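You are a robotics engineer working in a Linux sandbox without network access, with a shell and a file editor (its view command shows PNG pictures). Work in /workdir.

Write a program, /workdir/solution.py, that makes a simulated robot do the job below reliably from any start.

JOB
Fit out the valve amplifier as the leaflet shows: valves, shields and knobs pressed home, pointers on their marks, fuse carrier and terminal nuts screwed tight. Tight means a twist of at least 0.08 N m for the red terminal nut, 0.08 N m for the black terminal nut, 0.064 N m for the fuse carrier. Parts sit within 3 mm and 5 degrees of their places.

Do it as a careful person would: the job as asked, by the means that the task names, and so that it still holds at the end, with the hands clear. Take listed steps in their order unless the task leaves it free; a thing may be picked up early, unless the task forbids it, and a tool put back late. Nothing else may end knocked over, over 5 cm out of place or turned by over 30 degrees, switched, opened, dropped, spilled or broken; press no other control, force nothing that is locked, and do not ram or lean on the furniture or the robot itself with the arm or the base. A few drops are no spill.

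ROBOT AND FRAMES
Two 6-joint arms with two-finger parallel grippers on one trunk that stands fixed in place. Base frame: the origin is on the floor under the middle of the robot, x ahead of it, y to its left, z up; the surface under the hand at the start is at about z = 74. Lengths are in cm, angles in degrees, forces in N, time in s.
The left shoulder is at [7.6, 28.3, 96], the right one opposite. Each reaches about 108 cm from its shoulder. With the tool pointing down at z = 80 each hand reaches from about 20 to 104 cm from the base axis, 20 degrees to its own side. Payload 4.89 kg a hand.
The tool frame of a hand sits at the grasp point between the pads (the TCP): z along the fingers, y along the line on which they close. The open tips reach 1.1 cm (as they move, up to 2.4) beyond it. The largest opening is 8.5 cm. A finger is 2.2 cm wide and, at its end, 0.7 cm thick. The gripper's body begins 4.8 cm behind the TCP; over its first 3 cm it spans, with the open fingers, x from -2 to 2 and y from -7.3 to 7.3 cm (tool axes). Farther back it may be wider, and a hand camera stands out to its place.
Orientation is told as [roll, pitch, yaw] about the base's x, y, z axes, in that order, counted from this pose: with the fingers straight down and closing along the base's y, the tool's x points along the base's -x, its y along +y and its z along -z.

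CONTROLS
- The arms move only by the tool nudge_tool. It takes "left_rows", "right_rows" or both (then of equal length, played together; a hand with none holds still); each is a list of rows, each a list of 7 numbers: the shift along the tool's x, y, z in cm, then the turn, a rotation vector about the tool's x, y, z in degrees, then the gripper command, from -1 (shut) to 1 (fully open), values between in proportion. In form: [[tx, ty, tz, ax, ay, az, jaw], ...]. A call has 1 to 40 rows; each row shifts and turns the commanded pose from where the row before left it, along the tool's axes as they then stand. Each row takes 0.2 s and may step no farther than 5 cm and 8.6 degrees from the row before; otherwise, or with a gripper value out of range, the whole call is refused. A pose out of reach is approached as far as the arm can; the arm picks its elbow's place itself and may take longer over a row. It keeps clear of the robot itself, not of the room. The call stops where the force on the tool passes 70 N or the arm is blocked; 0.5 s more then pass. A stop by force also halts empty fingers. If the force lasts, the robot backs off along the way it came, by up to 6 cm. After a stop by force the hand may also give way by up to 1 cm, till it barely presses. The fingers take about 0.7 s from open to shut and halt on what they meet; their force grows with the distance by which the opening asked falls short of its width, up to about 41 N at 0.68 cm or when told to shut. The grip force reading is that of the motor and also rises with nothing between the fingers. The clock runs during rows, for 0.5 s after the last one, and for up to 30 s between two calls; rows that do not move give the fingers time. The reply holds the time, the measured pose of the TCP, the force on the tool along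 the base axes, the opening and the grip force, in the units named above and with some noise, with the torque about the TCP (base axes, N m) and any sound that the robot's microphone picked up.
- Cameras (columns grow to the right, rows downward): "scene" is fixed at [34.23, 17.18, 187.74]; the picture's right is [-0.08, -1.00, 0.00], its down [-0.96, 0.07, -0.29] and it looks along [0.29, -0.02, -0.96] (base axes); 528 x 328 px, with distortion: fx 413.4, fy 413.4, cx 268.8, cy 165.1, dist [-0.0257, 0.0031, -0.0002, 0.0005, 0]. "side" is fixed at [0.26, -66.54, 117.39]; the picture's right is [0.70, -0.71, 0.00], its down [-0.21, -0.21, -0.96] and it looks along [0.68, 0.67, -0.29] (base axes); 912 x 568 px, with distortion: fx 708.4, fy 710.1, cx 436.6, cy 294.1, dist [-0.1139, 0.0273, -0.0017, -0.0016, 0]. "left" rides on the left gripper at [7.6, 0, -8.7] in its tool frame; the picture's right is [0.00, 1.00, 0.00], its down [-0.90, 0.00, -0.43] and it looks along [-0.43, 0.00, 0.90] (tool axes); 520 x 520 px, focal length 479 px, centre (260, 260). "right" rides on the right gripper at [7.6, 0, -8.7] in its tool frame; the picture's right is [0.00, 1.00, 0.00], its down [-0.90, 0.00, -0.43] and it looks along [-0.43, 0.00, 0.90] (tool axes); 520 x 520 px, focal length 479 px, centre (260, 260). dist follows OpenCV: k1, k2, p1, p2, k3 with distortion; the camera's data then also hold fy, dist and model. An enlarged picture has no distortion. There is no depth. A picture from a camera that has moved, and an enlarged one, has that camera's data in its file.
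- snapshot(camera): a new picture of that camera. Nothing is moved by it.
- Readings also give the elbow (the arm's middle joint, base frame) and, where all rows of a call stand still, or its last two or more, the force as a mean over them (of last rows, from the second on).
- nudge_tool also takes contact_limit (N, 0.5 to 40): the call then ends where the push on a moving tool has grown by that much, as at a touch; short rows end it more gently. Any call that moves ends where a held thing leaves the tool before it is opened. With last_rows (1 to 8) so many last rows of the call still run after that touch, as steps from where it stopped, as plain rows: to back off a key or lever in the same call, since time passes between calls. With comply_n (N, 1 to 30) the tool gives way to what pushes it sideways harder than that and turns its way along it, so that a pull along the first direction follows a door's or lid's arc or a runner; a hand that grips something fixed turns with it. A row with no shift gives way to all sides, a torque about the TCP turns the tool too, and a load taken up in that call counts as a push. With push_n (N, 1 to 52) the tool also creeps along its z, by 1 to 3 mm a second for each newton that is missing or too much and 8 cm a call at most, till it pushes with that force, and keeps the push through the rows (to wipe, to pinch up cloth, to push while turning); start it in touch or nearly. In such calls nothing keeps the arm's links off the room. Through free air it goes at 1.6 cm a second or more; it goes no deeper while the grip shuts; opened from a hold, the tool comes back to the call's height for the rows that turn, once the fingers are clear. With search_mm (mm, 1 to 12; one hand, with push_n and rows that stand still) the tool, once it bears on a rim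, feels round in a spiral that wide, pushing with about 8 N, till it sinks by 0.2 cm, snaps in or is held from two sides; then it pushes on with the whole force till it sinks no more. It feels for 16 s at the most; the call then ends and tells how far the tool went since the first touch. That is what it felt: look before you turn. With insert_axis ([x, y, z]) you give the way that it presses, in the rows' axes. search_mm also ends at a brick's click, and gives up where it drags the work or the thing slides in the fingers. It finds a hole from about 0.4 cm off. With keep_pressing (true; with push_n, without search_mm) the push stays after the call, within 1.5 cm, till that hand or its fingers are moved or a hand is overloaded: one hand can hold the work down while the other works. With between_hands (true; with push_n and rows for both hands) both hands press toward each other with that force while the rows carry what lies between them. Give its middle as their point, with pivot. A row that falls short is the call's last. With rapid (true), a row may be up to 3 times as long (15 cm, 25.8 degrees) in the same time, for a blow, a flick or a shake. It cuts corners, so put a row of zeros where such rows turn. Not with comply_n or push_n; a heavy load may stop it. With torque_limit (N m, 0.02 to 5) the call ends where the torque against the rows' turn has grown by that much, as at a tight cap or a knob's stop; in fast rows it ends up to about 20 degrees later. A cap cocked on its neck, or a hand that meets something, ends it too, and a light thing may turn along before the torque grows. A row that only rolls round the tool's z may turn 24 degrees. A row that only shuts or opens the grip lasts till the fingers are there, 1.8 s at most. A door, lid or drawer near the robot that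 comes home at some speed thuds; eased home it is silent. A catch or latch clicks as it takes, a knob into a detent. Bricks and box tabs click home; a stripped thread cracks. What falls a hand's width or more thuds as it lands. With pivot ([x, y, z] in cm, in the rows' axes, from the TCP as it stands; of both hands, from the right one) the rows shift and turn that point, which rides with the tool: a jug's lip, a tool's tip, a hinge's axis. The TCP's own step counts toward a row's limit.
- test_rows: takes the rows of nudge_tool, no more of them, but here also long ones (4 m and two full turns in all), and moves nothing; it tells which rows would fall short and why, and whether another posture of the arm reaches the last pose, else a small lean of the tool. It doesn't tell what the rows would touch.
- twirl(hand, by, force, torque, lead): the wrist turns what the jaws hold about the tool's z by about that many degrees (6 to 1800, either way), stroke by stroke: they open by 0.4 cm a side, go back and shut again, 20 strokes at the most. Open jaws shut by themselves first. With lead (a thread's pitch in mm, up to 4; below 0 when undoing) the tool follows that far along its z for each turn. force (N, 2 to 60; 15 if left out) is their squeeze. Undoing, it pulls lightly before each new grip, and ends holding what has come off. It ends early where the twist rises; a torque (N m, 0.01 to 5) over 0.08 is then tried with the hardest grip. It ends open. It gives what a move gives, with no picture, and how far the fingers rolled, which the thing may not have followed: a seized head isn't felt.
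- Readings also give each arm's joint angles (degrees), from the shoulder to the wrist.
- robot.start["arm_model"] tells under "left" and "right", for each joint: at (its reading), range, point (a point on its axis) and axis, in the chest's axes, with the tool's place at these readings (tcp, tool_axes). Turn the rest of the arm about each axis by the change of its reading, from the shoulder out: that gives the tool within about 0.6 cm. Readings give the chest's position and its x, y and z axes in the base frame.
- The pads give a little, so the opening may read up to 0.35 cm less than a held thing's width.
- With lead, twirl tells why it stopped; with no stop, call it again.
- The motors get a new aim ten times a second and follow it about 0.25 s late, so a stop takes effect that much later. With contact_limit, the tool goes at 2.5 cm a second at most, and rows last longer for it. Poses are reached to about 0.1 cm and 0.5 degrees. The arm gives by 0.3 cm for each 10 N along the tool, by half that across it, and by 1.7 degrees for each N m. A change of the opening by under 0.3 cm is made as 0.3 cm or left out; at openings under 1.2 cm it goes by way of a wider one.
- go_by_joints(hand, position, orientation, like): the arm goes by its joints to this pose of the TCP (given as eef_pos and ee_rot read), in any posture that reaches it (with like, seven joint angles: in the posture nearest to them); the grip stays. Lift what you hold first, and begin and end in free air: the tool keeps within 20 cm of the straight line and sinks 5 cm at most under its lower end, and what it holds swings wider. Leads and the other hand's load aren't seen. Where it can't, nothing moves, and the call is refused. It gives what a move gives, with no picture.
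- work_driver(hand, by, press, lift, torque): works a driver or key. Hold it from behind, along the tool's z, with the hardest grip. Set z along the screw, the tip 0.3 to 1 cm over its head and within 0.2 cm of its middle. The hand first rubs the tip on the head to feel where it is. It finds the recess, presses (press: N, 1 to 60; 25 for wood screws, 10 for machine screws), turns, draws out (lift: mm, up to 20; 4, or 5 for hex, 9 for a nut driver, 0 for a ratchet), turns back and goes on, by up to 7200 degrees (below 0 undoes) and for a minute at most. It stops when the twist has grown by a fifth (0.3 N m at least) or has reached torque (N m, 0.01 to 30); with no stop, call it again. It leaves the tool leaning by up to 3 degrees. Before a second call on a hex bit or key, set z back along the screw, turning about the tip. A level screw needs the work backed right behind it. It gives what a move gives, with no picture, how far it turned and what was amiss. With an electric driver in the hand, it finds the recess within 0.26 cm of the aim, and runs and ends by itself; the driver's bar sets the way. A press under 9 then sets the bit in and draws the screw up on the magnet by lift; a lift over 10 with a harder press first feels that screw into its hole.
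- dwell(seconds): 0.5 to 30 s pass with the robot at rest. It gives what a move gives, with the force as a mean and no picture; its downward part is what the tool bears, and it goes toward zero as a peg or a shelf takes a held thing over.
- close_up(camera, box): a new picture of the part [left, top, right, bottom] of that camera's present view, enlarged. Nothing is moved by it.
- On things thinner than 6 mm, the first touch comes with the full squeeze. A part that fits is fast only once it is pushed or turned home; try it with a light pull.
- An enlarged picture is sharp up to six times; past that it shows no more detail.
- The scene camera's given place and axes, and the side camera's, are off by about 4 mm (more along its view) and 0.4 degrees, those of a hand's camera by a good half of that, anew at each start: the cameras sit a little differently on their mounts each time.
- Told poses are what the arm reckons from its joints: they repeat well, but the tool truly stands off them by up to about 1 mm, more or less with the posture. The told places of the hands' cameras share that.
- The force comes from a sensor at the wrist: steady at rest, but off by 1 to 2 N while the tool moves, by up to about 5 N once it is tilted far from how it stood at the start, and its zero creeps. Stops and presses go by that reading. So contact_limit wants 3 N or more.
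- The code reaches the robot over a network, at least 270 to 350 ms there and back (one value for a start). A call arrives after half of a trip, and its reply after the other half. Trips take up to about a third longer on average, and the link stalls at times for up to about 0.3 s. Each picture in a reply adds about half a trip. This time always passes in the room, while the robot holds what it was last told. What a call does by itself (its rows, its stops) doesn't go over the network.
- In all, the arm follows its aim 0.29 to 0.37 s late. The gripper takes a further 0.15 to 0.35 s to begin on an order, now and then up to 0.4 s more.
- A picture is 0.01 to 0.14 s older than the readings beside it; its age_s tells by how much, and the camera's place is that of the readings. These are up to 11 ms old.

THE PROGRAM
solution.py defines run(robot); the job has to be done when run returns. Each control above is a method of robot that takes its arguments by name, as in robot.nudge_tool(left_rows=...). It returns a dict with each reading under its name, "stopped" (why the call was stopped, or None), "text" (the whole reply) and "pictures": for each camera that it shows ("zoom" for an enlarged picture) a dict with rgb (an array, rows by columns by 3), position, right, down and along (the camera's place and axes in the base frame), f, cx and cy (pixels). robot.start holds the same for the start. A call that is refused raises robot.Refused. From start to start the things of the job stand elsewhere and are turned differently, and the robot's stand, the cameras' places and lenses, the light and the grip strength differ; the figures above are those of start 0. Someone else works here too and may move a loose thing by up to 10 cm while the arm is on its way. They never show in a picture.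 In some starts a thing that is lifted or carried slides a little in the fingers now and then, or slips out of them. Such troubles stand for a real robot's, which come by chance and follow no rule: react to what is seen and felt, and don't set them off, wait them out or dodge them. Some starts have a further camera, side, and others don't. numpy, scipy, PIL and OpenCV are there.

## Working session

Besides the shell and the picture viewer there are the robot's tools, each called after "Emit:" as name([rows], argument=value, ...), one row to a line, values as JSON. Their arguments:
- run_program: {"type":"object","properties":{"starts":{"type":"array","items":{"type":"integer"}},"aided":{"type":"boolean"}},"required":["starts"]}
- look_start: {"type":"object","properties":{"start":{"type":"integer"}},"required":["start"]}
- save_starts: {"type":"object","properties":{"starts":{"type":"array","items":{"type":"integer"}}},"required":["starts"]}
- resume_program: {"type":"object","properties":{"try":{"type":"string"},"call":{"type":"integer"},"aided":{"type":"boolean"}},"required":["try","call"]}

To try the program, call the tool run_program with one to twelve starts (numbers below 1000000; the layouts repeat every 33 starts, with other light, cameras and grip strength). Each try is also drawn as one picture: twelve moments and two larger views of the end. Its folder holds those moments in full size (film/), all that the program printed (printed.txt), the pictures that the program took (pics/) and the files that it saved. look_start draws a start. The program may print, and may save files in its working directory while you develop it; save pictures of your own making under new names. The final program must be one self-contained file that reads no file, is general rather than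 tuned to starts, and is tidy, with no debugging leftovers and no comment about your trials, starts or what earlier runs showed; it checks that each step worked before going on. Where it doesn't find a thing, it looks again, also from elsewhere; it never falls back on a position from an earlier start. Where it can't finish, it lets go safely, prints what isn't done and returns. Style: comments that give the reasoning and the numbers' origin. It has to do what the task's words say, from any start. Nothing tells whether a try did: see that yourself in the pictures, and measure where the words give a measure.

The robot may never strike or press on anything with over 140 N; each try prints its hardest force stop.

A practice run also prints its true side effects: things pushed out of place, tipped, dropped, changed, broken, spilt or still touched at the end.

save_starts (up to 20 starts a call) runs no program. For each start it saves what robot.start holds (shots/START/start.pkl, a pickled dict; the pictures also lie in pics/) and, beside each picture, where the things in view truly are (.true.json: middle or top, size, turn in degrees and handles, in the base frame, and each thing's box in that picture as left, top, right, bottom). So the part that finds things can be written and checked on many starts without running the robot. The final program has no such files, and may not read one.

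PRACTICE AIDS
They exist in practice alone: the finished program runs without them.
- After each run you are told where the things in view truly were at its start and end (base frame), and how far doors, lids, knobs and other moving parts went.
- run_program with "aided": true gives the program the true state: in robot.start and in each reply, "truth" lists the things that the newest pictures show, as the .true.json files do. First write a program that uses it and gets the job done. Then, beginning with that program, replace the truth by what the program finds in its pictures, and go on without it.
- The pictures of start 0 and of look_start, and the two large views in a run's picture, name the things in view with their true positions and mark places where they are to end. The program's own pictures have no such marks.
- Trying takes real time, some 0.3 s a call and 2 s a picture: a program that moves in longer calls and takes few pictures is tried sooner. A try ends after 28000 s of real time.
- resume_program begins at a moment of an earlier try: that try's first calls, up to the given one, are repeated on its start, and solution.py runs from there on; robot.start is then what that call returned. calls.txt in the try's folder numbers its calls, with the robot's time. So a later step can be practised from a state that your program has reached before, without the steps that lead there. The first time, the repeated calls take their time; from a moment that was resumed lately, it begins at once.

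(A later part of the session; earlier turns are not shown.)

Emit:
run_program(starts=[206,212,215,218,219,220,222,224,226,227,230,214])

```text
start 206: the program ran to its end; ended at 1487 s after 423 calls; force stops 0; side effects: none; picture: runs/023_start206/film.png
truly, at the start (base frame, cm): rectifier valve middle [78.7, 23.9, 76.7], turned -170.0 degrees; power valve middle [74.0, 30.0, 79.9], turned -90.0 degrees; power valve middle [82.0, 39.2, 75.6], turned 88.0 degrees; power valve middle [69.6, -30.1, 76.4], turned 165.0 degrees; power valve middle [83.2, -43.4, 75.9], turned 88.0 degrees; small valve middle [64.0, 26.5, 79.0], turned -90.0 degrees; valve shield middle [49.7, 12.5, 76.2], turned 9.0 degrees; small valve middle [64.0, -32.0, 79.0], turned -90.0 degrees; valve shield middle [72.5, -45.4, 76.2], turned -84.0 degrees; pointer knob middle [53.9, -23.4, 75.7], turned 85.0 degrees; pointer knob middle [58.5, -30.7, 75.7], turned -5.0 degrees; pointer knob middle [49.7, -43.7, 75.7], turned 123.0 degrees; red terminal nut middle [57.3, 19.1, 75.5], turned 122.0 degrees; black terminal nut middle [53.5, 2.6, 75.5], turned 112.0 degrees; fuse carrier middle [45.3, 27.8, 74.9], turned 179.0 degrees; amplifier chassis middle [68.0, -7.0, 80.5], turned -90.0 degrees
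truly, at the end (base frame, cm): rectifier valve middle [67.3, 6.0, 85.6], turned -15.0 degrees; power valve middle [67.2, -6.8, 84.9], turned -45.0 degrees; power valve middle [67.2, -0.8, 85.0], turned 11.0 degrees; power valve middle [67.2, -12.8, 84.9], turned -102.0 degrees; power valve middle [67.2, -18.9, 85.0], turned -73.0 degrees; small valve middle [61.2, 1.8, 82.9], turned -90.0 degrees; valve shield middle [61.2, 1.8, 83.1], turned -70.0 degrees; small valve middle [61.2, -3.6, 82.9], turned -90.0 degrees; valve shield middle [61.2, -3.6, 83.1], turned -67.0 degrees; pointer knob middle [61.4, -9.4, 81.2], turned -92.0 degrees; pointer knob middle [61.4, -14.8, 81.2], turned -88.0 degrees; pointer knob middle [61.4, -20.2, 81.2], turned -88.0 degrees; red terminal nut middle [74.8, -14.0, 81.6], turned 165.0 degrees; black terminal nut middle [74.8, -20.0, 81.6], turned 112.0 degrees; fuse carrier middle [61.2, 7.2, 81.9], turned -179.0 degrees; yellow patch lead middle [43.8, 63.5, 74.3]
The amplifier is fitted out.

start 212: the program ran to its end; ended at 1579 s after 448 calls; force stops 0; side effects: none; picture: runs/023_start212/film.png
truly, at the start (base frame, cm): rectifier valve middle [89.9, 20.7, 76.7], turned -17.0 degrees; power valve middle [91.8, 35.0, 75.9], turned 125.0 degrees; power valve middle [78.5, 22.3, 76.4], turned 173.0 degrees; power valve middle [89.3, -41.1, 76.4], turned 118.0 degrees; power valve middle [83.2, -44.2, 76.4], turned 10.0 degrees; small valve middle [74.0, 26.5, 79.0], turned -90.0 degrees; valve shield middle [48.1, 20.4, 75.4], turned 72.0 degrees; small valve middle [74.0, -32.0, 79.0], turned -90.0 degrees; valve shield middle [71.9, -39.0, 76.2], turned 57.0 degrees; pointer knob middle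 [60.9, -12.5, 75.7], turned 165.0 degrees; pointer knob middle [59.3, -28.2, 75.7], turned -72.0 degrees; pointer knob middle [60.5, -42.4, 75.7], turned -27.0 degrees; red terminal nut middle [59.0, 10.4, 75.5], turned 60.0 degrees; black terminal nut middle [64.3, 15.0, 75.5], turned 31.0 degrees; fuse carrier middle [69.5, 22.2, 75.7], turned -88.0 degrees; teal recital t-shirt middle [68.9, 49.0, 77.5], its own corners (two of the hem, then the upper outer ends) [[60.8, 49.5, 74.2], [68.4, 51.3, 74.1], [70.5, 39.1, 74.1], [62.8, 56.3, 74.3]], the middle of its top edge [78.1, 43.7, 74.2], 17% lying open
truly, at the end (base frame, cm): rectifier valve middle [77.2, 6.0, 85.5], turned 14.0 degrees; power valve middle [77.2, -0.8, 84.9], turned -174.0 degrees; power valve middle [77.2, -6.8, 84.9], turned -164.0 degrees; power valve middle [77.2, -12.8, 84.9], turned 163.0 degrees; power valve middle [77.2, -18.8, 85.0], turned -101.0 degrees; small valve middle [71.2, 1.8, 82.9], turned -90.0 degrees; valve shield middle [71.2, 1.8, 83.1], turned 105.0 degrees; small valve middle [71.3, -3.6, 82.9], turned -90.0 degrees; valve shield middle [71.2, -3.6, 83.1], turned 146.0 degrees; pointer knob middle [71.4, -9.4, 81.2], turned -90.0 degrees; pointer knob middle [71.4, -14.8, 81.2], turned -90.0 degrees; pointer knob middle [71.4, -20.2, 81.2], turned -89.0 degrees; red terminal nut middle [84.8, -14.0, 81.6], turned -16.0 degrees; black terminal nut middle [84.8, -20.0, 81.6], turned -68.0 degrees; fuse carrier middle [71.2, 7.2, 81.9], turned 154.0 degrees; yellow patch plug middle [39.7, 60.9, 74.7], turned -90.0 degrees
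The amplifier is fitted out.

start 215: the program ran to its end; ended at 1644 s after 457 calls; force stops 0; side effects: none; picture: runs/023_start215/film.png
truly, at the start (base frame, cm): rectifier valve middle [90.0, 28.0, 76.0], turned 75.0 degrees; power valve middle [82.3, 44.5, 76.2], turned 145.0 degrees; power valve middle [92.8, 34.7, 75.6], turned 172.0 degrees; power valve middle [87.1, -23.1, 76.2], turned -8.0 degrees; power valve middle [92.5, -33.3, 75.6], turned 137.0 degrees; small valve middle [69.0, 36.5, 79.0], turned -90.0 degrees; valve shield middle [50.3, 11.1, 75.8], turned 126.0 degrees; small valve middle [69.0, -22.0, 79.0], turned -90.0 degrees; valve shield middle [73.4, -36.8, 76.2], turned 53.0 degrees; pointer knob middle [57.3, -24.2, 75.7], turned -150.0 degrees; pointer knob middle [42.1, -0.6, 74.9], turned 132.0 degrees; pointer knob middle [59.0, -34.9, 75.7], turned -62.0 degrees; red terminal nut middle [48.1, 15.8, 74.7], turned -115.0 degrees; black terminal nut middle [52.6, 35.6, 75.5], turned -172.0 degrees; fuse carrier middle [58.1, 40.7, 75.7], turned -8.0 degrees; amplifier chassis middle [73.0, 3.0, 80.5], turned -90.0 degrees
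truly, at the end (base frame, cm): rectifier valve middle [72.2, 15.9, 85.6], turned 5.0 degrees; power valve middle [72.2, 9.2, 85.0], turned -147.0 degrees; power valve middle [72.2, 3.2, 84.9], turned 9.0 degrees; power valve middle [72.2, -2.8, 85.0], turned -125.0 degrees; power valve middle [72.2, -8.8, 85.0], turned -11.0 degrees; small valve middle [66.2, 11.8, 82.9], turned 120.0 degrees; valve shield middle [66.2, 11.8, 83.1], turned -147.0 degrees; small valve middle [66.2, 6.4, 82.9], turned -90.0 degrees; valve shield middle [66.2, 6.4, 83.1], turned -177.0 degrees; pointer knob middle [66.4, -4.8, 81.2], turned -89.0 degrees; pointer knob middle [66.4, 0.6, 81.2], turned -90.0 degrees; pointer knob middle [66.4, -10.2, 81.2], turned -90.0 degrees; red terminal nut middle [79.8, -4.0, 81.6], turned -154.0 degrees; black terminal nut middle [79.8, -10.0, 81.6], turned -108.0 degrees; fuse carrier middle [66.2, 17.2, 81.9], turned -147.0 degrees; yellow patch plug middle [34.7, 70.9, 74.7], turned -90.0 degrees
The amplifier is fitted out.

start 218: the program ran to its end; ended at 1489 s after 418 calls; force stops 0; side effects: none; picture: runs/023_start218/film.png
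truly, at the start (base frame, cm): rectifier valve middle [84.1, 21.3, 75.9], turned -44.0 degrees; power valve middle [81.8, 32.0, 76.1], turned 18.0 degrees; power valve middle [83.3, 45.7, 75.6], turned -139.0 degrees; power valve middle [78.8, -26.6, 76.4], turned 168.0 degrees; power valve middle [62.2, -40.3, 76.4], turned 49.0 degrees; small valve middle [64.0, 31.5, 79.0], turned -90.0 degrees; valve shield middle [59.0, 23.5, 76.2], turned -46.0 degrees; small valve middle [64.0, -27.0, 79.0], turned -90.0 degrees; valve shield middle [70.8, -41.3, 76.2], turned -51.0 degrees; pointer knob middle [53.5, -14.5, 75.7], turned 94.0 degrees; pointer knob middle [51.2, -8.4, 75.7], turned 104.0 degrees; pointer knob middle [56.7, -33.7, 75.7], turned 64.0 degrees; red terminal nut middle [55.4, 10.6, 75.5], turned -73.0 degrees; black terminal nut middle [39.2, 5.4, 74.7], turned -6.0 degrees; fuse carrier middle [55.5, 36.0, 75.7], turned -15.0 degrees; amplifier chassis middle [68.0, -2.0, 80.5], turned -90.0 degrees
truly, at the end (base frame, cm): rectifier valve middle [67.2, 11.0, 85.6], turned 46.0 degrees; power valve middle [67.2, -1.8, 85.0], turned -84.0 degrees; power valve middle [67.2, 4.2, 85.0], turned 56.0 degrees; power valve middle [67.2, -7.8, 85.0], turned -40.0 degrees; power valve middle [67.2, -13.8, 85.0], turned -4.0 degrees; small valve middle [61.2, 6.8, 82.9], turned -90.0 degrees; valve shield middle [61.2, 6.8, 83.1], turned 11.0 degrees; small valve middle [61.2, 1.4, 82.9], turned -90.0 degrees; valve shield middle [61.2, 1.4, 83.1], turned -94.0 degrees; pointer knob middle [61.4, -9.8, 81.2], turned -90.0 degrees; pointer knob middle [61.4, -4.4, 81.2], turned -91.0 degrees; pointer knob middle [61.4, -15.2, 81.2], turned -91.0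 degrees; red terminal nut middle [74.8, -9.0, 81.6], turned 146.0 degrees; black terminal nut middle [74.8, -15.0, 81.6], turned -30.0 degrees; fuse carrier middle [61.2, 12.2, 81.9], turned 52.0 degrees; yellow patch plug middle [29.7, 65.9, 74.7], turned -90.0 degrees
The amplifier is fitted out.

start 219: the program ran to its end; ended at 1548 s after 426 calls; force stops 0; side effects: none; picture: runs/023_start219/film.png
truly, at the start (base frame, cm): rectifier valve middle [79.7, 15.6, 76.7], turned -175.0 degrees; power valve middle [93.5, 27.0, 76.0], turned 65.0 degrees; power valve middle [88.5, 34.7, 76.1], turned 148.0 degrees; power valve middle [86.6, -45.5, 76.4], turned 82.0 degrees; power valve middle [74.9, -38.1, 76.4], turned 111.0 degrees; small valve middle [74.0, 26.5, 79.0], turned -90.0 degrees; valve shield middle [62.6, 6.0, 76.2], turned -43.0 degrees; small valve middle [74.0, -32.0, 79.0], turned -90.0 degrees; valve shield middle [73.4, -45.8, 76.2], turned 15.0 degrees; pointer knob middle [58.4, -22.2, 75.7], turned 127.0 degrees; pointer knob middle [64.9, -16.8, 75.7], turned 74.0 degrees; pointer knob middle [68.1, -36.2, 75.7], turned 128.0 degrees; red terminal nut middle [55.0, 15.2, 74.7], turned -32.0 degrees; black terminal nut middle [67.7, 14.9, 75.5], turned 21.0 degrees; fuse carrier middle [59.8, 27.2, 75.7], turned -35.0 degrees; duster middle [72.7, -59.2, 75.6], its own corners [[85.3, -51.3, 74.1], [76.6, -57.2, 74.0], [66.4, -65.9, 74.1], [79.0, -62.8, 75.8]], 27% lying open
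truly, at the end (base frame, cm): rectifier valve middle [77.2, 6.0, 85.5], turned 15.0 degrees; power valve middle [77.2, -6.8, 84.9], turned -135.0 degrees; power valve middle [77.2, -0.8, 84.9], turned 170.0 degrees; power valve middle [77.2, -18.8, 84.9], turned 169.0 degrees; power valve middle [77.2, -12.8, 85.0], turned 169.0 degrees; small valve middle [71.2, 1.8, 82.9], turned -90.0 degrees; valve shield middle [71.2, 1.8, 83.1], turned 109.0 degrees; small valve middle [71.2, -3.6, 82.9], turned -91.0 degrees; valve shield middle [71.2, -3.6, 83.1], turned 168.0 degrees; pointer knob middle [71.4, -14.8, 81.2], turned -88.0 degrees; pointer knob middle [71.4, -9.4, 81.2], turned -91.0 degrees; pointer knob middle [71.4, -20.2, 81.2], turned -93.0 degrees; red terminal nut middle [84.8, -14.0, 81.6], turned 159.0 degrees; black terminal nut middle [84.8, -20.0, 81.6], turned -128.0 degrees; fuse carrier middle [71.2, 7.2, 81.9], turned -174.0 degrees; yellow patch plug middle [39.7, 60.9, 74.7], turned -90.0 degrees
The amplifier is fitted out.

start 220: the program ran to its end; ended at 1727 s after 489 calls; force stops 1, the hardest at 105 N; side effects: none; picture: runs/023_start220/film.png
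truly, at the start (base frame, cm): rectifier valve middle [91.6, 26.0, 76.5], turned -133.0 degrees; power valve middle [88.1, 35.8, 76.4], turned -173.0 degrees; power valve middle [89.3, 18.8, 76.4], turned 113.0 degrees; power valve middle [88.7, -34.3, 76.4], turned -162.0 degrees; power valve middle [85.6, -40.2, 76.4], turned 64.0 degrees; small valve middle [74.0, 31.5, 79.0], turned -90.0 degrees; valve shield middle [63.4, 8.1, 76.2], turned 6.0 degrees; small valve middle [74.0, -27.0, 79.0], turned -90.0 degrees; valve shield middle [94.9, -26.7, 75.4], turned 67.0 degrees; pointer knob middle [61.7, -29.8, 75.7], turned 77.0 degrees; pointer knob middle [56.4, -19.3, 75.3], turned 168.0 degrees; pointer knob middle [69.2, -31.2, 75.7], turned 28.0 degrees; red terminal nut middle [55.2, 8.8, 74.7], turned -7.0 degrees; black terminal nut middle [55.8, 25.7, 74.7], turned 29.0 degrees; fuse carrier middle [65.4, 35.1, 75.7], turned 13.0 degrees; amplifier chassis middle [78.0, -2.0, 80.5], turned -90.0 degrees
truly, at the end (base frame, cm): rectifier valve middle [77.2, 11.0, 85.5], turned -61.0 degrees; power valve middle [77.2, -1.8, 84.9], turned -104.0 degrees; power valve middle [77.3, 4.2, 85.0], turned -131.0 degrees; power valve middle [77.3, -7.8, 85.0], turned -75.0 degrees; power valve middle [77.3, -13.8, 85.0], turned -71.0 degrees; small valve middle [71.3, 6.8, 82.9], turned -102.0 degrees; valve shield middle [71.2, 6.8, 83.1], turned -127.0 degrees; small valve middle [71.3, 1.4, 82.9], turned -70.0 degrees; valve shield middle [71.2, 1.4, 83.2], turned 59.0 degrees; pointer knob middle [71.4, -9.8, 81.2], turned -89.0 degrees; pointer knob middle [71.4, -4.4, 81.2], turned -88.0 degrees; pointer knob middle [71.4, -15.2, 81.2], turned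 -89.0 degrees; red terminal nut middle [84.8, -9.0, 81.6], turned -168.0 degrees; black terminal nut middle [84.8, -15.0, 81.6], turned 32.0 degrees; fuse carrier middle [71.2, 12.2, 81.9], turned -130.0 degrees; teal recital t-shirt middle [68.9, 54.0, 77.5], its own corners (two of the hem, then the upper outer ends) [[60.8, 54.5, 74.2], [68.4, 56.3, 74.1], [70.5, 44.1, 74.1], [62.8, 61.3, 74.3]], the middle of its top edge [78.1, 48.7, 74.2], 17% lying open
The amplifier is fitted out.

start 222: the program ran to its end; ended at 1614 s after 442 calls; force stops 0; side effects: none; picture: runs/023_start222/film.png
truly, at the start (base frame, cm): rectifier valve middle [84.6, 28.5, 76.7], turned -179.0 degrees; power valve middle [90.0, 42.8, 75.6], turned 84.0 degrees; power valve middle [105.0, 29.3, 75.6], turned 175.0 degrees; power valve middle [79.5, -37.0, 76.4], turned 158.0 degrees; power valve middle [99.2, -33.0, 75.6], turned -11.0 degrees; small valve middle [79.0, 31.5, 79.0], turned -90.0 degrees; valve shield middle [63.1, 31.2, 76.2], turned 58.0 degrees; small valve middle [79.0, -27.0, 79.0], turned -90.0 degrees; valve shield middle [95.2, -40.0, 76.2], turned 19.0 degrees; pointer knob middle [65.5, -2.1, 75.7], turned -168.0 degrees; pointer knob middle [57.9, -7.3, 74.9], turned 12.0 degrees; pointer knob middle [72.2, -41.4, 75.7], turned 91.0 degrees; red terminal nut middle [66.9, 6.1, 75.5], turned 156.0 degrees; black terminal nut middle [72.8, 18.5, 75.5], turned -123.0 degrees; fuse carrier middle [67.7, 38.0, 75.7], turned -109.0 degrees; amplifier chassis middle [83.0, -2.0, 80.5], turned -90.0 degrees
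truly, at the end (base frame, cm): rectifier valve middle [82.2, 11.0, 85.5], turned 15.0 degrees; power valve middle [82.2, -1.8, 84.9], turned -141.0 degrees; power valve middle [82.2, 4.2, 85.0], turned -149.0 degrees; power valve middle [82.2, -13.8, 84.9], turned 177.0 degrees; power valve middle [82.2, -7.8, 84.9], turned 138.0 degrees; small valve middle [76.2, 6.8, 82.9], turned -89.0 degrees; valve shield middle [76.2, 6.8, 83.1], turned -33.0 degrees; small valve middle [76.2, 1.4, 82.9], turned -90.0 degrees; valve shield middle [76.2, 1.4, 83.1], turned 174.0 degrees; pointer knob middle [76.4, -4.4, 81.2], turned -89.0 degrees; pointer knob middle [76.4, -9.8, 81.2], turned -90.0 degrees; pointer knob middle [76.4, -15.2, 81.2], turned -89.0 degrees; red terminal nut middle [89.8, -9.0, 81.6], turned 24.0 degrees; black terminal nut middle [89.8, -15.0, 81.6], turned 158.0 degrees; fuse carrier middle [76.2, 12.2, 81.9], turned 109.0 degrees; yellow patch plug middle [44.7, 65.9, 74.7], turned -90.0 degrees
The amplifier is fitted out.

start 224: the program ran to its end; ended at 1719 s after 472 calls; force stops 0; side effects: none; picture: runs/023_start224/film.png
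truly, at the start (base frame, cm): rectifier valve middle [87.9, 22.0, 75.9], turned -172.0 degrees; power valve middle [80.7, 41.9, 75.6], turned -116.0 degrees; power valve middle [74.0, 16.0, 79.9], turned -90.0 degrees; power valve middle [79.4, -32.5, 76.4], turned 172.0 degrees; power valve middle [65.8, -47.4, 76.2], turned 37.0 degrees; small valve middle [64.0, 26.5, 79.0], turned -90.0 degrees; valve shield middle [51.7, 24.3, 76.2], turned -34.0 degrees; small valve middle [64.0, -32.0, 79.0], turned -90.0 degrees; valve shield middle [73.8, -45.1, 76.2], turned 95.0 degrees; pointer knob middle [41.7, -27.9, 74.9], turned -87.0 degrees; pointer knob middle [49.4, -22.1, 75.7], turned 90.0 degrees; pointer knob middle [50.2, -40.7, 75.7], turned 129.0 degrees; red terminal nut middle [39.7, 1.7, 74.7], turned -104.0 degrees; black terminal nut middle [49.1, 12.4, 75.5], turned 0.0 degrees; fuse carrier middle [63.1, 32.4, 75.7], turned -45.0 degrees; teal recital t-shirt middle [58.9, 49.0, 77.5], its own corners (two of the hem, then the upper outer ends) [[50.8, 49.5, 74.2], [58.4, 51.3, 74.1], [60.5, 39.1, 74.1], [52.8, 56.3, 74.3]], the middle of its top edge [68.1, 43.7, 74.2], 17% lying open
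truly, at the end (base frame, cm): rectifier valve middle [67.3, 6.0, 85.5], turned 159.0 degrees; power valve middle [67.2, -6.8, 84.9], turned 169.0 degrees; power valve middle [67.3, -0.8, 84.9], turned -45.0 degrees; power valve middle [67.2, -12.8, 84.9], turned -133.0 degrees; power valve middle [67.2, -18.8, 84.9], turned -152.0 degrees; small valve middle [61.3, 1.8, 82.9], turned -99.0 degrees; valve shield middle [61.3, 1.8, 83.1], turned 152.0 degrees; small valve middle [61.3, -3.6, 82.9], turned -89.0 degrees; valve shield middle [61.3, -3.6, 83.1], turned 149.0 degrees; pointer knob middle [61.4, -14.8, 81.2], turned -89.0 degrees; pointer knob middle [61.4, -9.4, 81.2], turned -89.0 degrees; pointer knob middle [61.4, -20.2, 81.2], turned -88.0 degrees; red terminal nut middle [74.8, -14.0, 81.6], turned 140.0 degrees; black terminal nut middle [74.8, -20.0, 81.6], turned 156.0 degrees; fuse carrier middle [61.3, 7.2, 81.9], turned 110.0 degrees; yellow patch plug middle [29.7, 60.9, 74.7], turned -90.0 degrees
The amplifier is fitted out.

start 226: the program ran to its end; ended at 1515 s after 419 calls; force stops 0; side effects: none; picture: runs/023_start226/film.png
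truly, at the start (base frame, cm): rectifier valve middle [84.0, 23.0, 80.5], turned -90.0 degrees; power valve middle [79.4, 30.4, 76.4], turned 3.0 degrees; power valve middle [97.5, 28.6, 75.6], turned -151.0 degrees; power valve middle [76.5, -41.1, 76.4], turned -161.0 degrees; power valve middle [90.6, -28.0, 76.2], turned -11.0 degrees; small valve middle [74.0, 26.5, 79.0], turned -90.0 degrees; valve shield middle [59.7, 12.5, 76.2], turned 13.0 degrees; small valve middle [74.0, -32.0, 79.0], turned -90.0 degrees; valve shield middle [79.4, -31.6, 76.2], turned -14.0 degrees; pointer knob middle [64.9, -22.2, 75.7], turned -48.0 degrees; pointer knob middle [68.5, -29.9, 75.7], turned -131.0 degrees; pointer knob middle [56.5, -36.7, 75.3], turned -38.0 degrees; red terminal nut middle [66.3, 26.7, 75.5], turned -63.0 degrees; black terminal nut middle [65.2, -0.8, 75.5], turned 157.0 degrees; fuse carrier middle [57.6, 26.8, 75.7], turned -56.0 degrees; amplifier chassis middle [78.0, -7.0, 80.5], turned -90.0 degrees
truly, at the end (base frame, cm): rectifier valve middle [77.2, 6.0, 85.6], turned -90.0 degrees; power valve middle [77.2, -0.8, 85.0], turned -168.0 degrees; power valve middle [77.2, -6.8, 84.9], turned 79.0 degrees; power valve middle [77.2, -18.8, 85.0], turned -20.0 degrees; power valve middle [77.2, -12.8, 85.0], turned 3.0 degrees; small valve middle [71.2, 1.8, 82.9], turned -90.0 degrees; valve shield middle [71.2, 1.8, 83.1], turned 1.0 degrees; small valve middle [71.2, -3.6, 82.9], turned -90.0 degrees; valve shield middle [71.2, -3.6, 83.1], turned 153.0 degrees; pointer knob middle [71.4, -9.4, 81.2], turned -91.0 degrees; pointer knob middle [71.4, -14.8, 81.2], turned -89.0 degrees; pointer knob middle [71.4, -20.2, 81.2], turned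 -88.0 degrees; red terminal nut middle [84.8, -14.0, 81.6], turned -57.0 degrees; black terminal nut middle [84.8, -20.0, 81.6], turned 161.0 degrees; fuse carrier middle [71.2, 7.2, 81.9], turned 96.0 degrees; yellow patch plug middle [39.7, 60.9, 74.7], turned -90.0 degrees
The amplifier is fitted out.

start 227: the program ran to its end; ended at 1480 s after 407 calls; force stops 0; side effects: none; picture: runs/023_start227/film.png
truly, at the start (base frame, cm): rectifier valve middle [95.4, 30.6, 75.9], turned 174.0 degrees; power valve middle [93.5, 38.9, 76.0], turned 59.0 degrees; power valve middle [79.1, 31.2, 76.4], turned 167.0 degrees; power valve middle [77.3, -28.9, 76.4], turned 164.0 degrees; power valve middle [73.3, -36.1, 76.4], turned 92.0 degrees; small valve middle [74.0, 36.5, 79.0], turned -90.0 degrees; valve shield middle [60.2, 15.4, 76.2], turned 60.0 degrees; small valve middle [74.0, -22.0, 79.0], turned -90.0 degrees; valve shield middle [94.6, -23.0, 75.4], turned 40.0 degrees; pointer knob middle [57.6, -16.8, 75.7], turned 145.0 degrees; pointer knob middle [63.4, -19.0, 75.7], turned 79.0 degrees; pointer knob middle [66.7, -30.1, 75.7], turned -150.0 degrees; red terminal nut middle [54.7, 27.0, 74.7], turned -95.0 degrees; black terminal nut middle [50.6, 34.0, 74.7], turned -117.0 degrees; fuse carrier middle [69.6, 43.4, 75.7], turned -90.0 degrees; teal recital t-shirt middle [68.9, 59.0, 77.5], its own corners (two of the hem, then the upper outer ends) [[60.8, 59.5, 74.2], [68.4, 61.3, 74.1], [70.5, 49.1, 74.1], [62.9, 66.3, 74.3]], the middle of its top edge [78.1, 53.7, 74.2], 17% lying open
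truly, at the end (base frame, cm): rectifier valve middle [77.2, 16.0, 85.5], turned -159.0 degrees; power valve middle [77.2, 9.2, 84.9], turned -132.0 degrees; power valve middle [77.2, 3.2, 84.9], turned -147.0 degrees; power valve middle [77.2, -2.8, 85.0], turned -141.0 degrees; power valve middle [77.2, -8.8, 85.0], turned -161.0 degrees; small valve middle [71.3, 11.8, 82.9], turned -91.0 degrees; valve shield middle [71.2, 11.8, 83.1], turned -176.0 degrees; small valve middle [71.2, 6.4, 82.9], turned -89.0 degrees; valve shield middle [71.2, 6.4, 83.1], turned 18.0 degrees; pointer knob middle [71.4, 0.6, 81.2], turned -92.0 degrees; pointer knob middle [71.4, -4.8, 81.2], turned -92.0 degrees; pointer knob middle [71.4, -10.2, 81.2], turned -90.0 degrees; red terminal nut middle [84.8, -4.0, 81.6], turned -116.0 degrees; black terminal nut middle [84.8, -10.0, 81.6], turned -149.0 degrees; fuse carrier middle [71.2, 17.2, 81.9], turned -175.0 degrees; yellow patch plug middle [39.7, 70.9, 74.7], turned -90.0 degrees
The amplifier is fitted out.

start 230: the program ran to its end; ended at 1684 s after 476 calls; force stops 0; side effects: none; picture: runs/023_start230/film.png
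truly, at the start (base frame, cm): rectifier valve middle [86.7, 30.5, 75.9], turned -172.0 degrees; power valve middle [77.5, 31.6, 75.6], turned 82.0 degrees; power valve middle [83.5, 16.6, 76.4], turned -167.0 degrees; power valve middle [72.2, -50.8, 76.4], turned -175.0 degrees; power valve middle [92.3, -42.7, 75.6], turned 160.0 degrees; small valve middle [69.0, 21.5, 79.0], turned -90.0 degrees; valve shield middle [49.5, 3.2, 75.7], turned 119.0 degrees; small valve middle [69.0, -37.0, 79.0], turned -90.0 degrees; valve shield middle [66.5, -53.3, 76.1], turned -67.0 degrees; pointer knob middle [47.2, -23.9, 74.9], turned -28.0 degrees; pointer knob middle [55.5, -22.1, 75.7], turned 148.0 degrees; pointer knob middle [37.8, -42.2, 74.9], turned 19.0 degrees; red terminal nut middle [42.3, 6.5, 74.7], turned -82.0 degrees; black terminal nut middle [52.8, -6.0, 75.5], turned -54.0 degrees; fuse carrier middle [71.1, 26.3, 75.7], turned 142.0 degrees; amplifier chassis middle [73.0, -12.0, 80.5], turned -90.0 degrees
truly, at the end (base frame, cm): rectifier valve middle [72.2, 1.0, 85.5], turned 75.0 degrees; power valve middle [72.2, -5.8, 85.0], turned 146.0 degrees; power valve middle [72.2, -11.8, 85.0], turned -106.0 degrees; power valve middle [72.2, -23.9, 85.0], turned 146.0 degrees; power valve middle [72.2, -17.8, 85.0], turned -19.0 degrees; small valve middle [66.2, -3.2, 82.9], turned -90.0 degrees; valve shield middle [66.2, -3.2, 83.1], turned -148.0 degrees; small valve middle [66.2, -8.6, 82.9], turned -90.0 degrees; valve shield middle [66.2, -8.6, 83.1], turned 144.0 degrees; pointer knob middle [66.4, -19.8, 81.2], turned -89.0 degrees; pointer knob middle [66.4, -14.4, 81.2], turned -89.0 degrees; pointer knob middle [66.4, -25.2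, 81.2], turned -92.0 degrees; red terminal nut middle [79.8, -19.1, 81.6], turned -79.0 degrees; black terminal nut middle [79.8, -25.1, 81.6], turned -126.0 degrees; yellow patch plug middle [34.7, 55.9, 74.7], turned -90.0 degrees; yellow patch plug middle [34.7, 61.1, 74.7], turned -90.0 degrees
The amplifier is fitted out.

start 214: the program ran to its end; ended at 1559 s after 442 calls; force stops 0; side effects: none; picture: runs/023_start214/film.png
truly, at the start (base frame, cm): rectifier valve middle [83.2, 47.5, 75.9], turned -86.0 degrees; power valve middle [92.9, 30.7, 76.0], turned 88.0 degrees; power valve middle [78.8, 22.2, 76.4], turned 164.0 degrees; power valve middle [87.1, -39.0, 76.4], turned 144.0 degrees; power valve middle [76.3, -45.2, 75.9], turned -141.0 degrees; small valve middle [74.0, 31.5, 79.0], turned -90.0 degrees; valve shield middle [53.9, 14.1, 75.4], turned -173.0 degrees; small valve middle [74.0, -27.0, 79.0], turned -90.0 degrees; valve shield middle [79.8, -33.2, 76.2], turned 6.0 degrees; pointer knob middle [69.4, -26.0, 75.7], turned -67.0 degrees; pointer knob middle [62.3, -7.6, 75.7], turned -175.0 degrees; pointer knob middle [70.2, -35.4, 75.7], turned -137.0 degrees; red terminal nut middle [57.7, 19.2, 75.5], turned 85.0 degrees; black terminal nut middle [55.3, 6.0, 74.7], turned 125.0 degrees; fuse carrier middle [71.0, 24.6, 75.7], turned -38.0 degrees; teal recital t-shirt middle [68.9, 54.0, 77.5], its own corners (two of the hem, then the upper outer ends) [[60.8, 54.5, 74.2], [68.4, 56.3, 74.1], [70.5, 44.1, 74.1], [62.8, 61.3, 74.3]], the middle of its top edge [78.2, 48.9, 74.2], 17% lying open
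truly, at the end (base frame, cm): rectifier valve middle [77.2, 11.0, 85.5], turned -96.0 degrees; power valve middle [77.2, 4.2, 84.9], turned -124.0 degrees; power valve middle [77.2, -1.8, 84.9], turned -151.0 degrees; power valve middle [77.2, -7.8, 85.0], turned -132.0 degrees; power valve middle [77.2, -13.8, 84.9], turned 95.0 degrees; small valve middle [71.3, 6.8, 82.9], turned -90.0 degrees; valve shield middle [71.2, 6.8, 83.1], turned -29.0 degrees; small valve middle [71.2, 1.4, 82.9], turned -91.0 degrees; valve shield middle [71.2, 1.4, 83.1], turned -71.0 degrees; pointer knob middle [71.4, -9.8, 81.2], turned -93.0 degrees; pointer knob middle [71.4, -4.4, 81.2], turned -90.0 degrees; pointer knob middle [71.4, -15.2, 81.2], turned -92.0 degrees; red terminal nut middle [84.8, -9.0, 81.6], turned -30.0 degrees; black terminal nut middle [84.8, -15.0, 81.6], turned 124.0 degrees; fuse carrier middle [71.2, 12.2, 81.9], turned -101.0 degrees; yellow patch plug middle [39.7, 65.9, 74.7], turned -90.0 degrees
The amplifier is fitted out.
```

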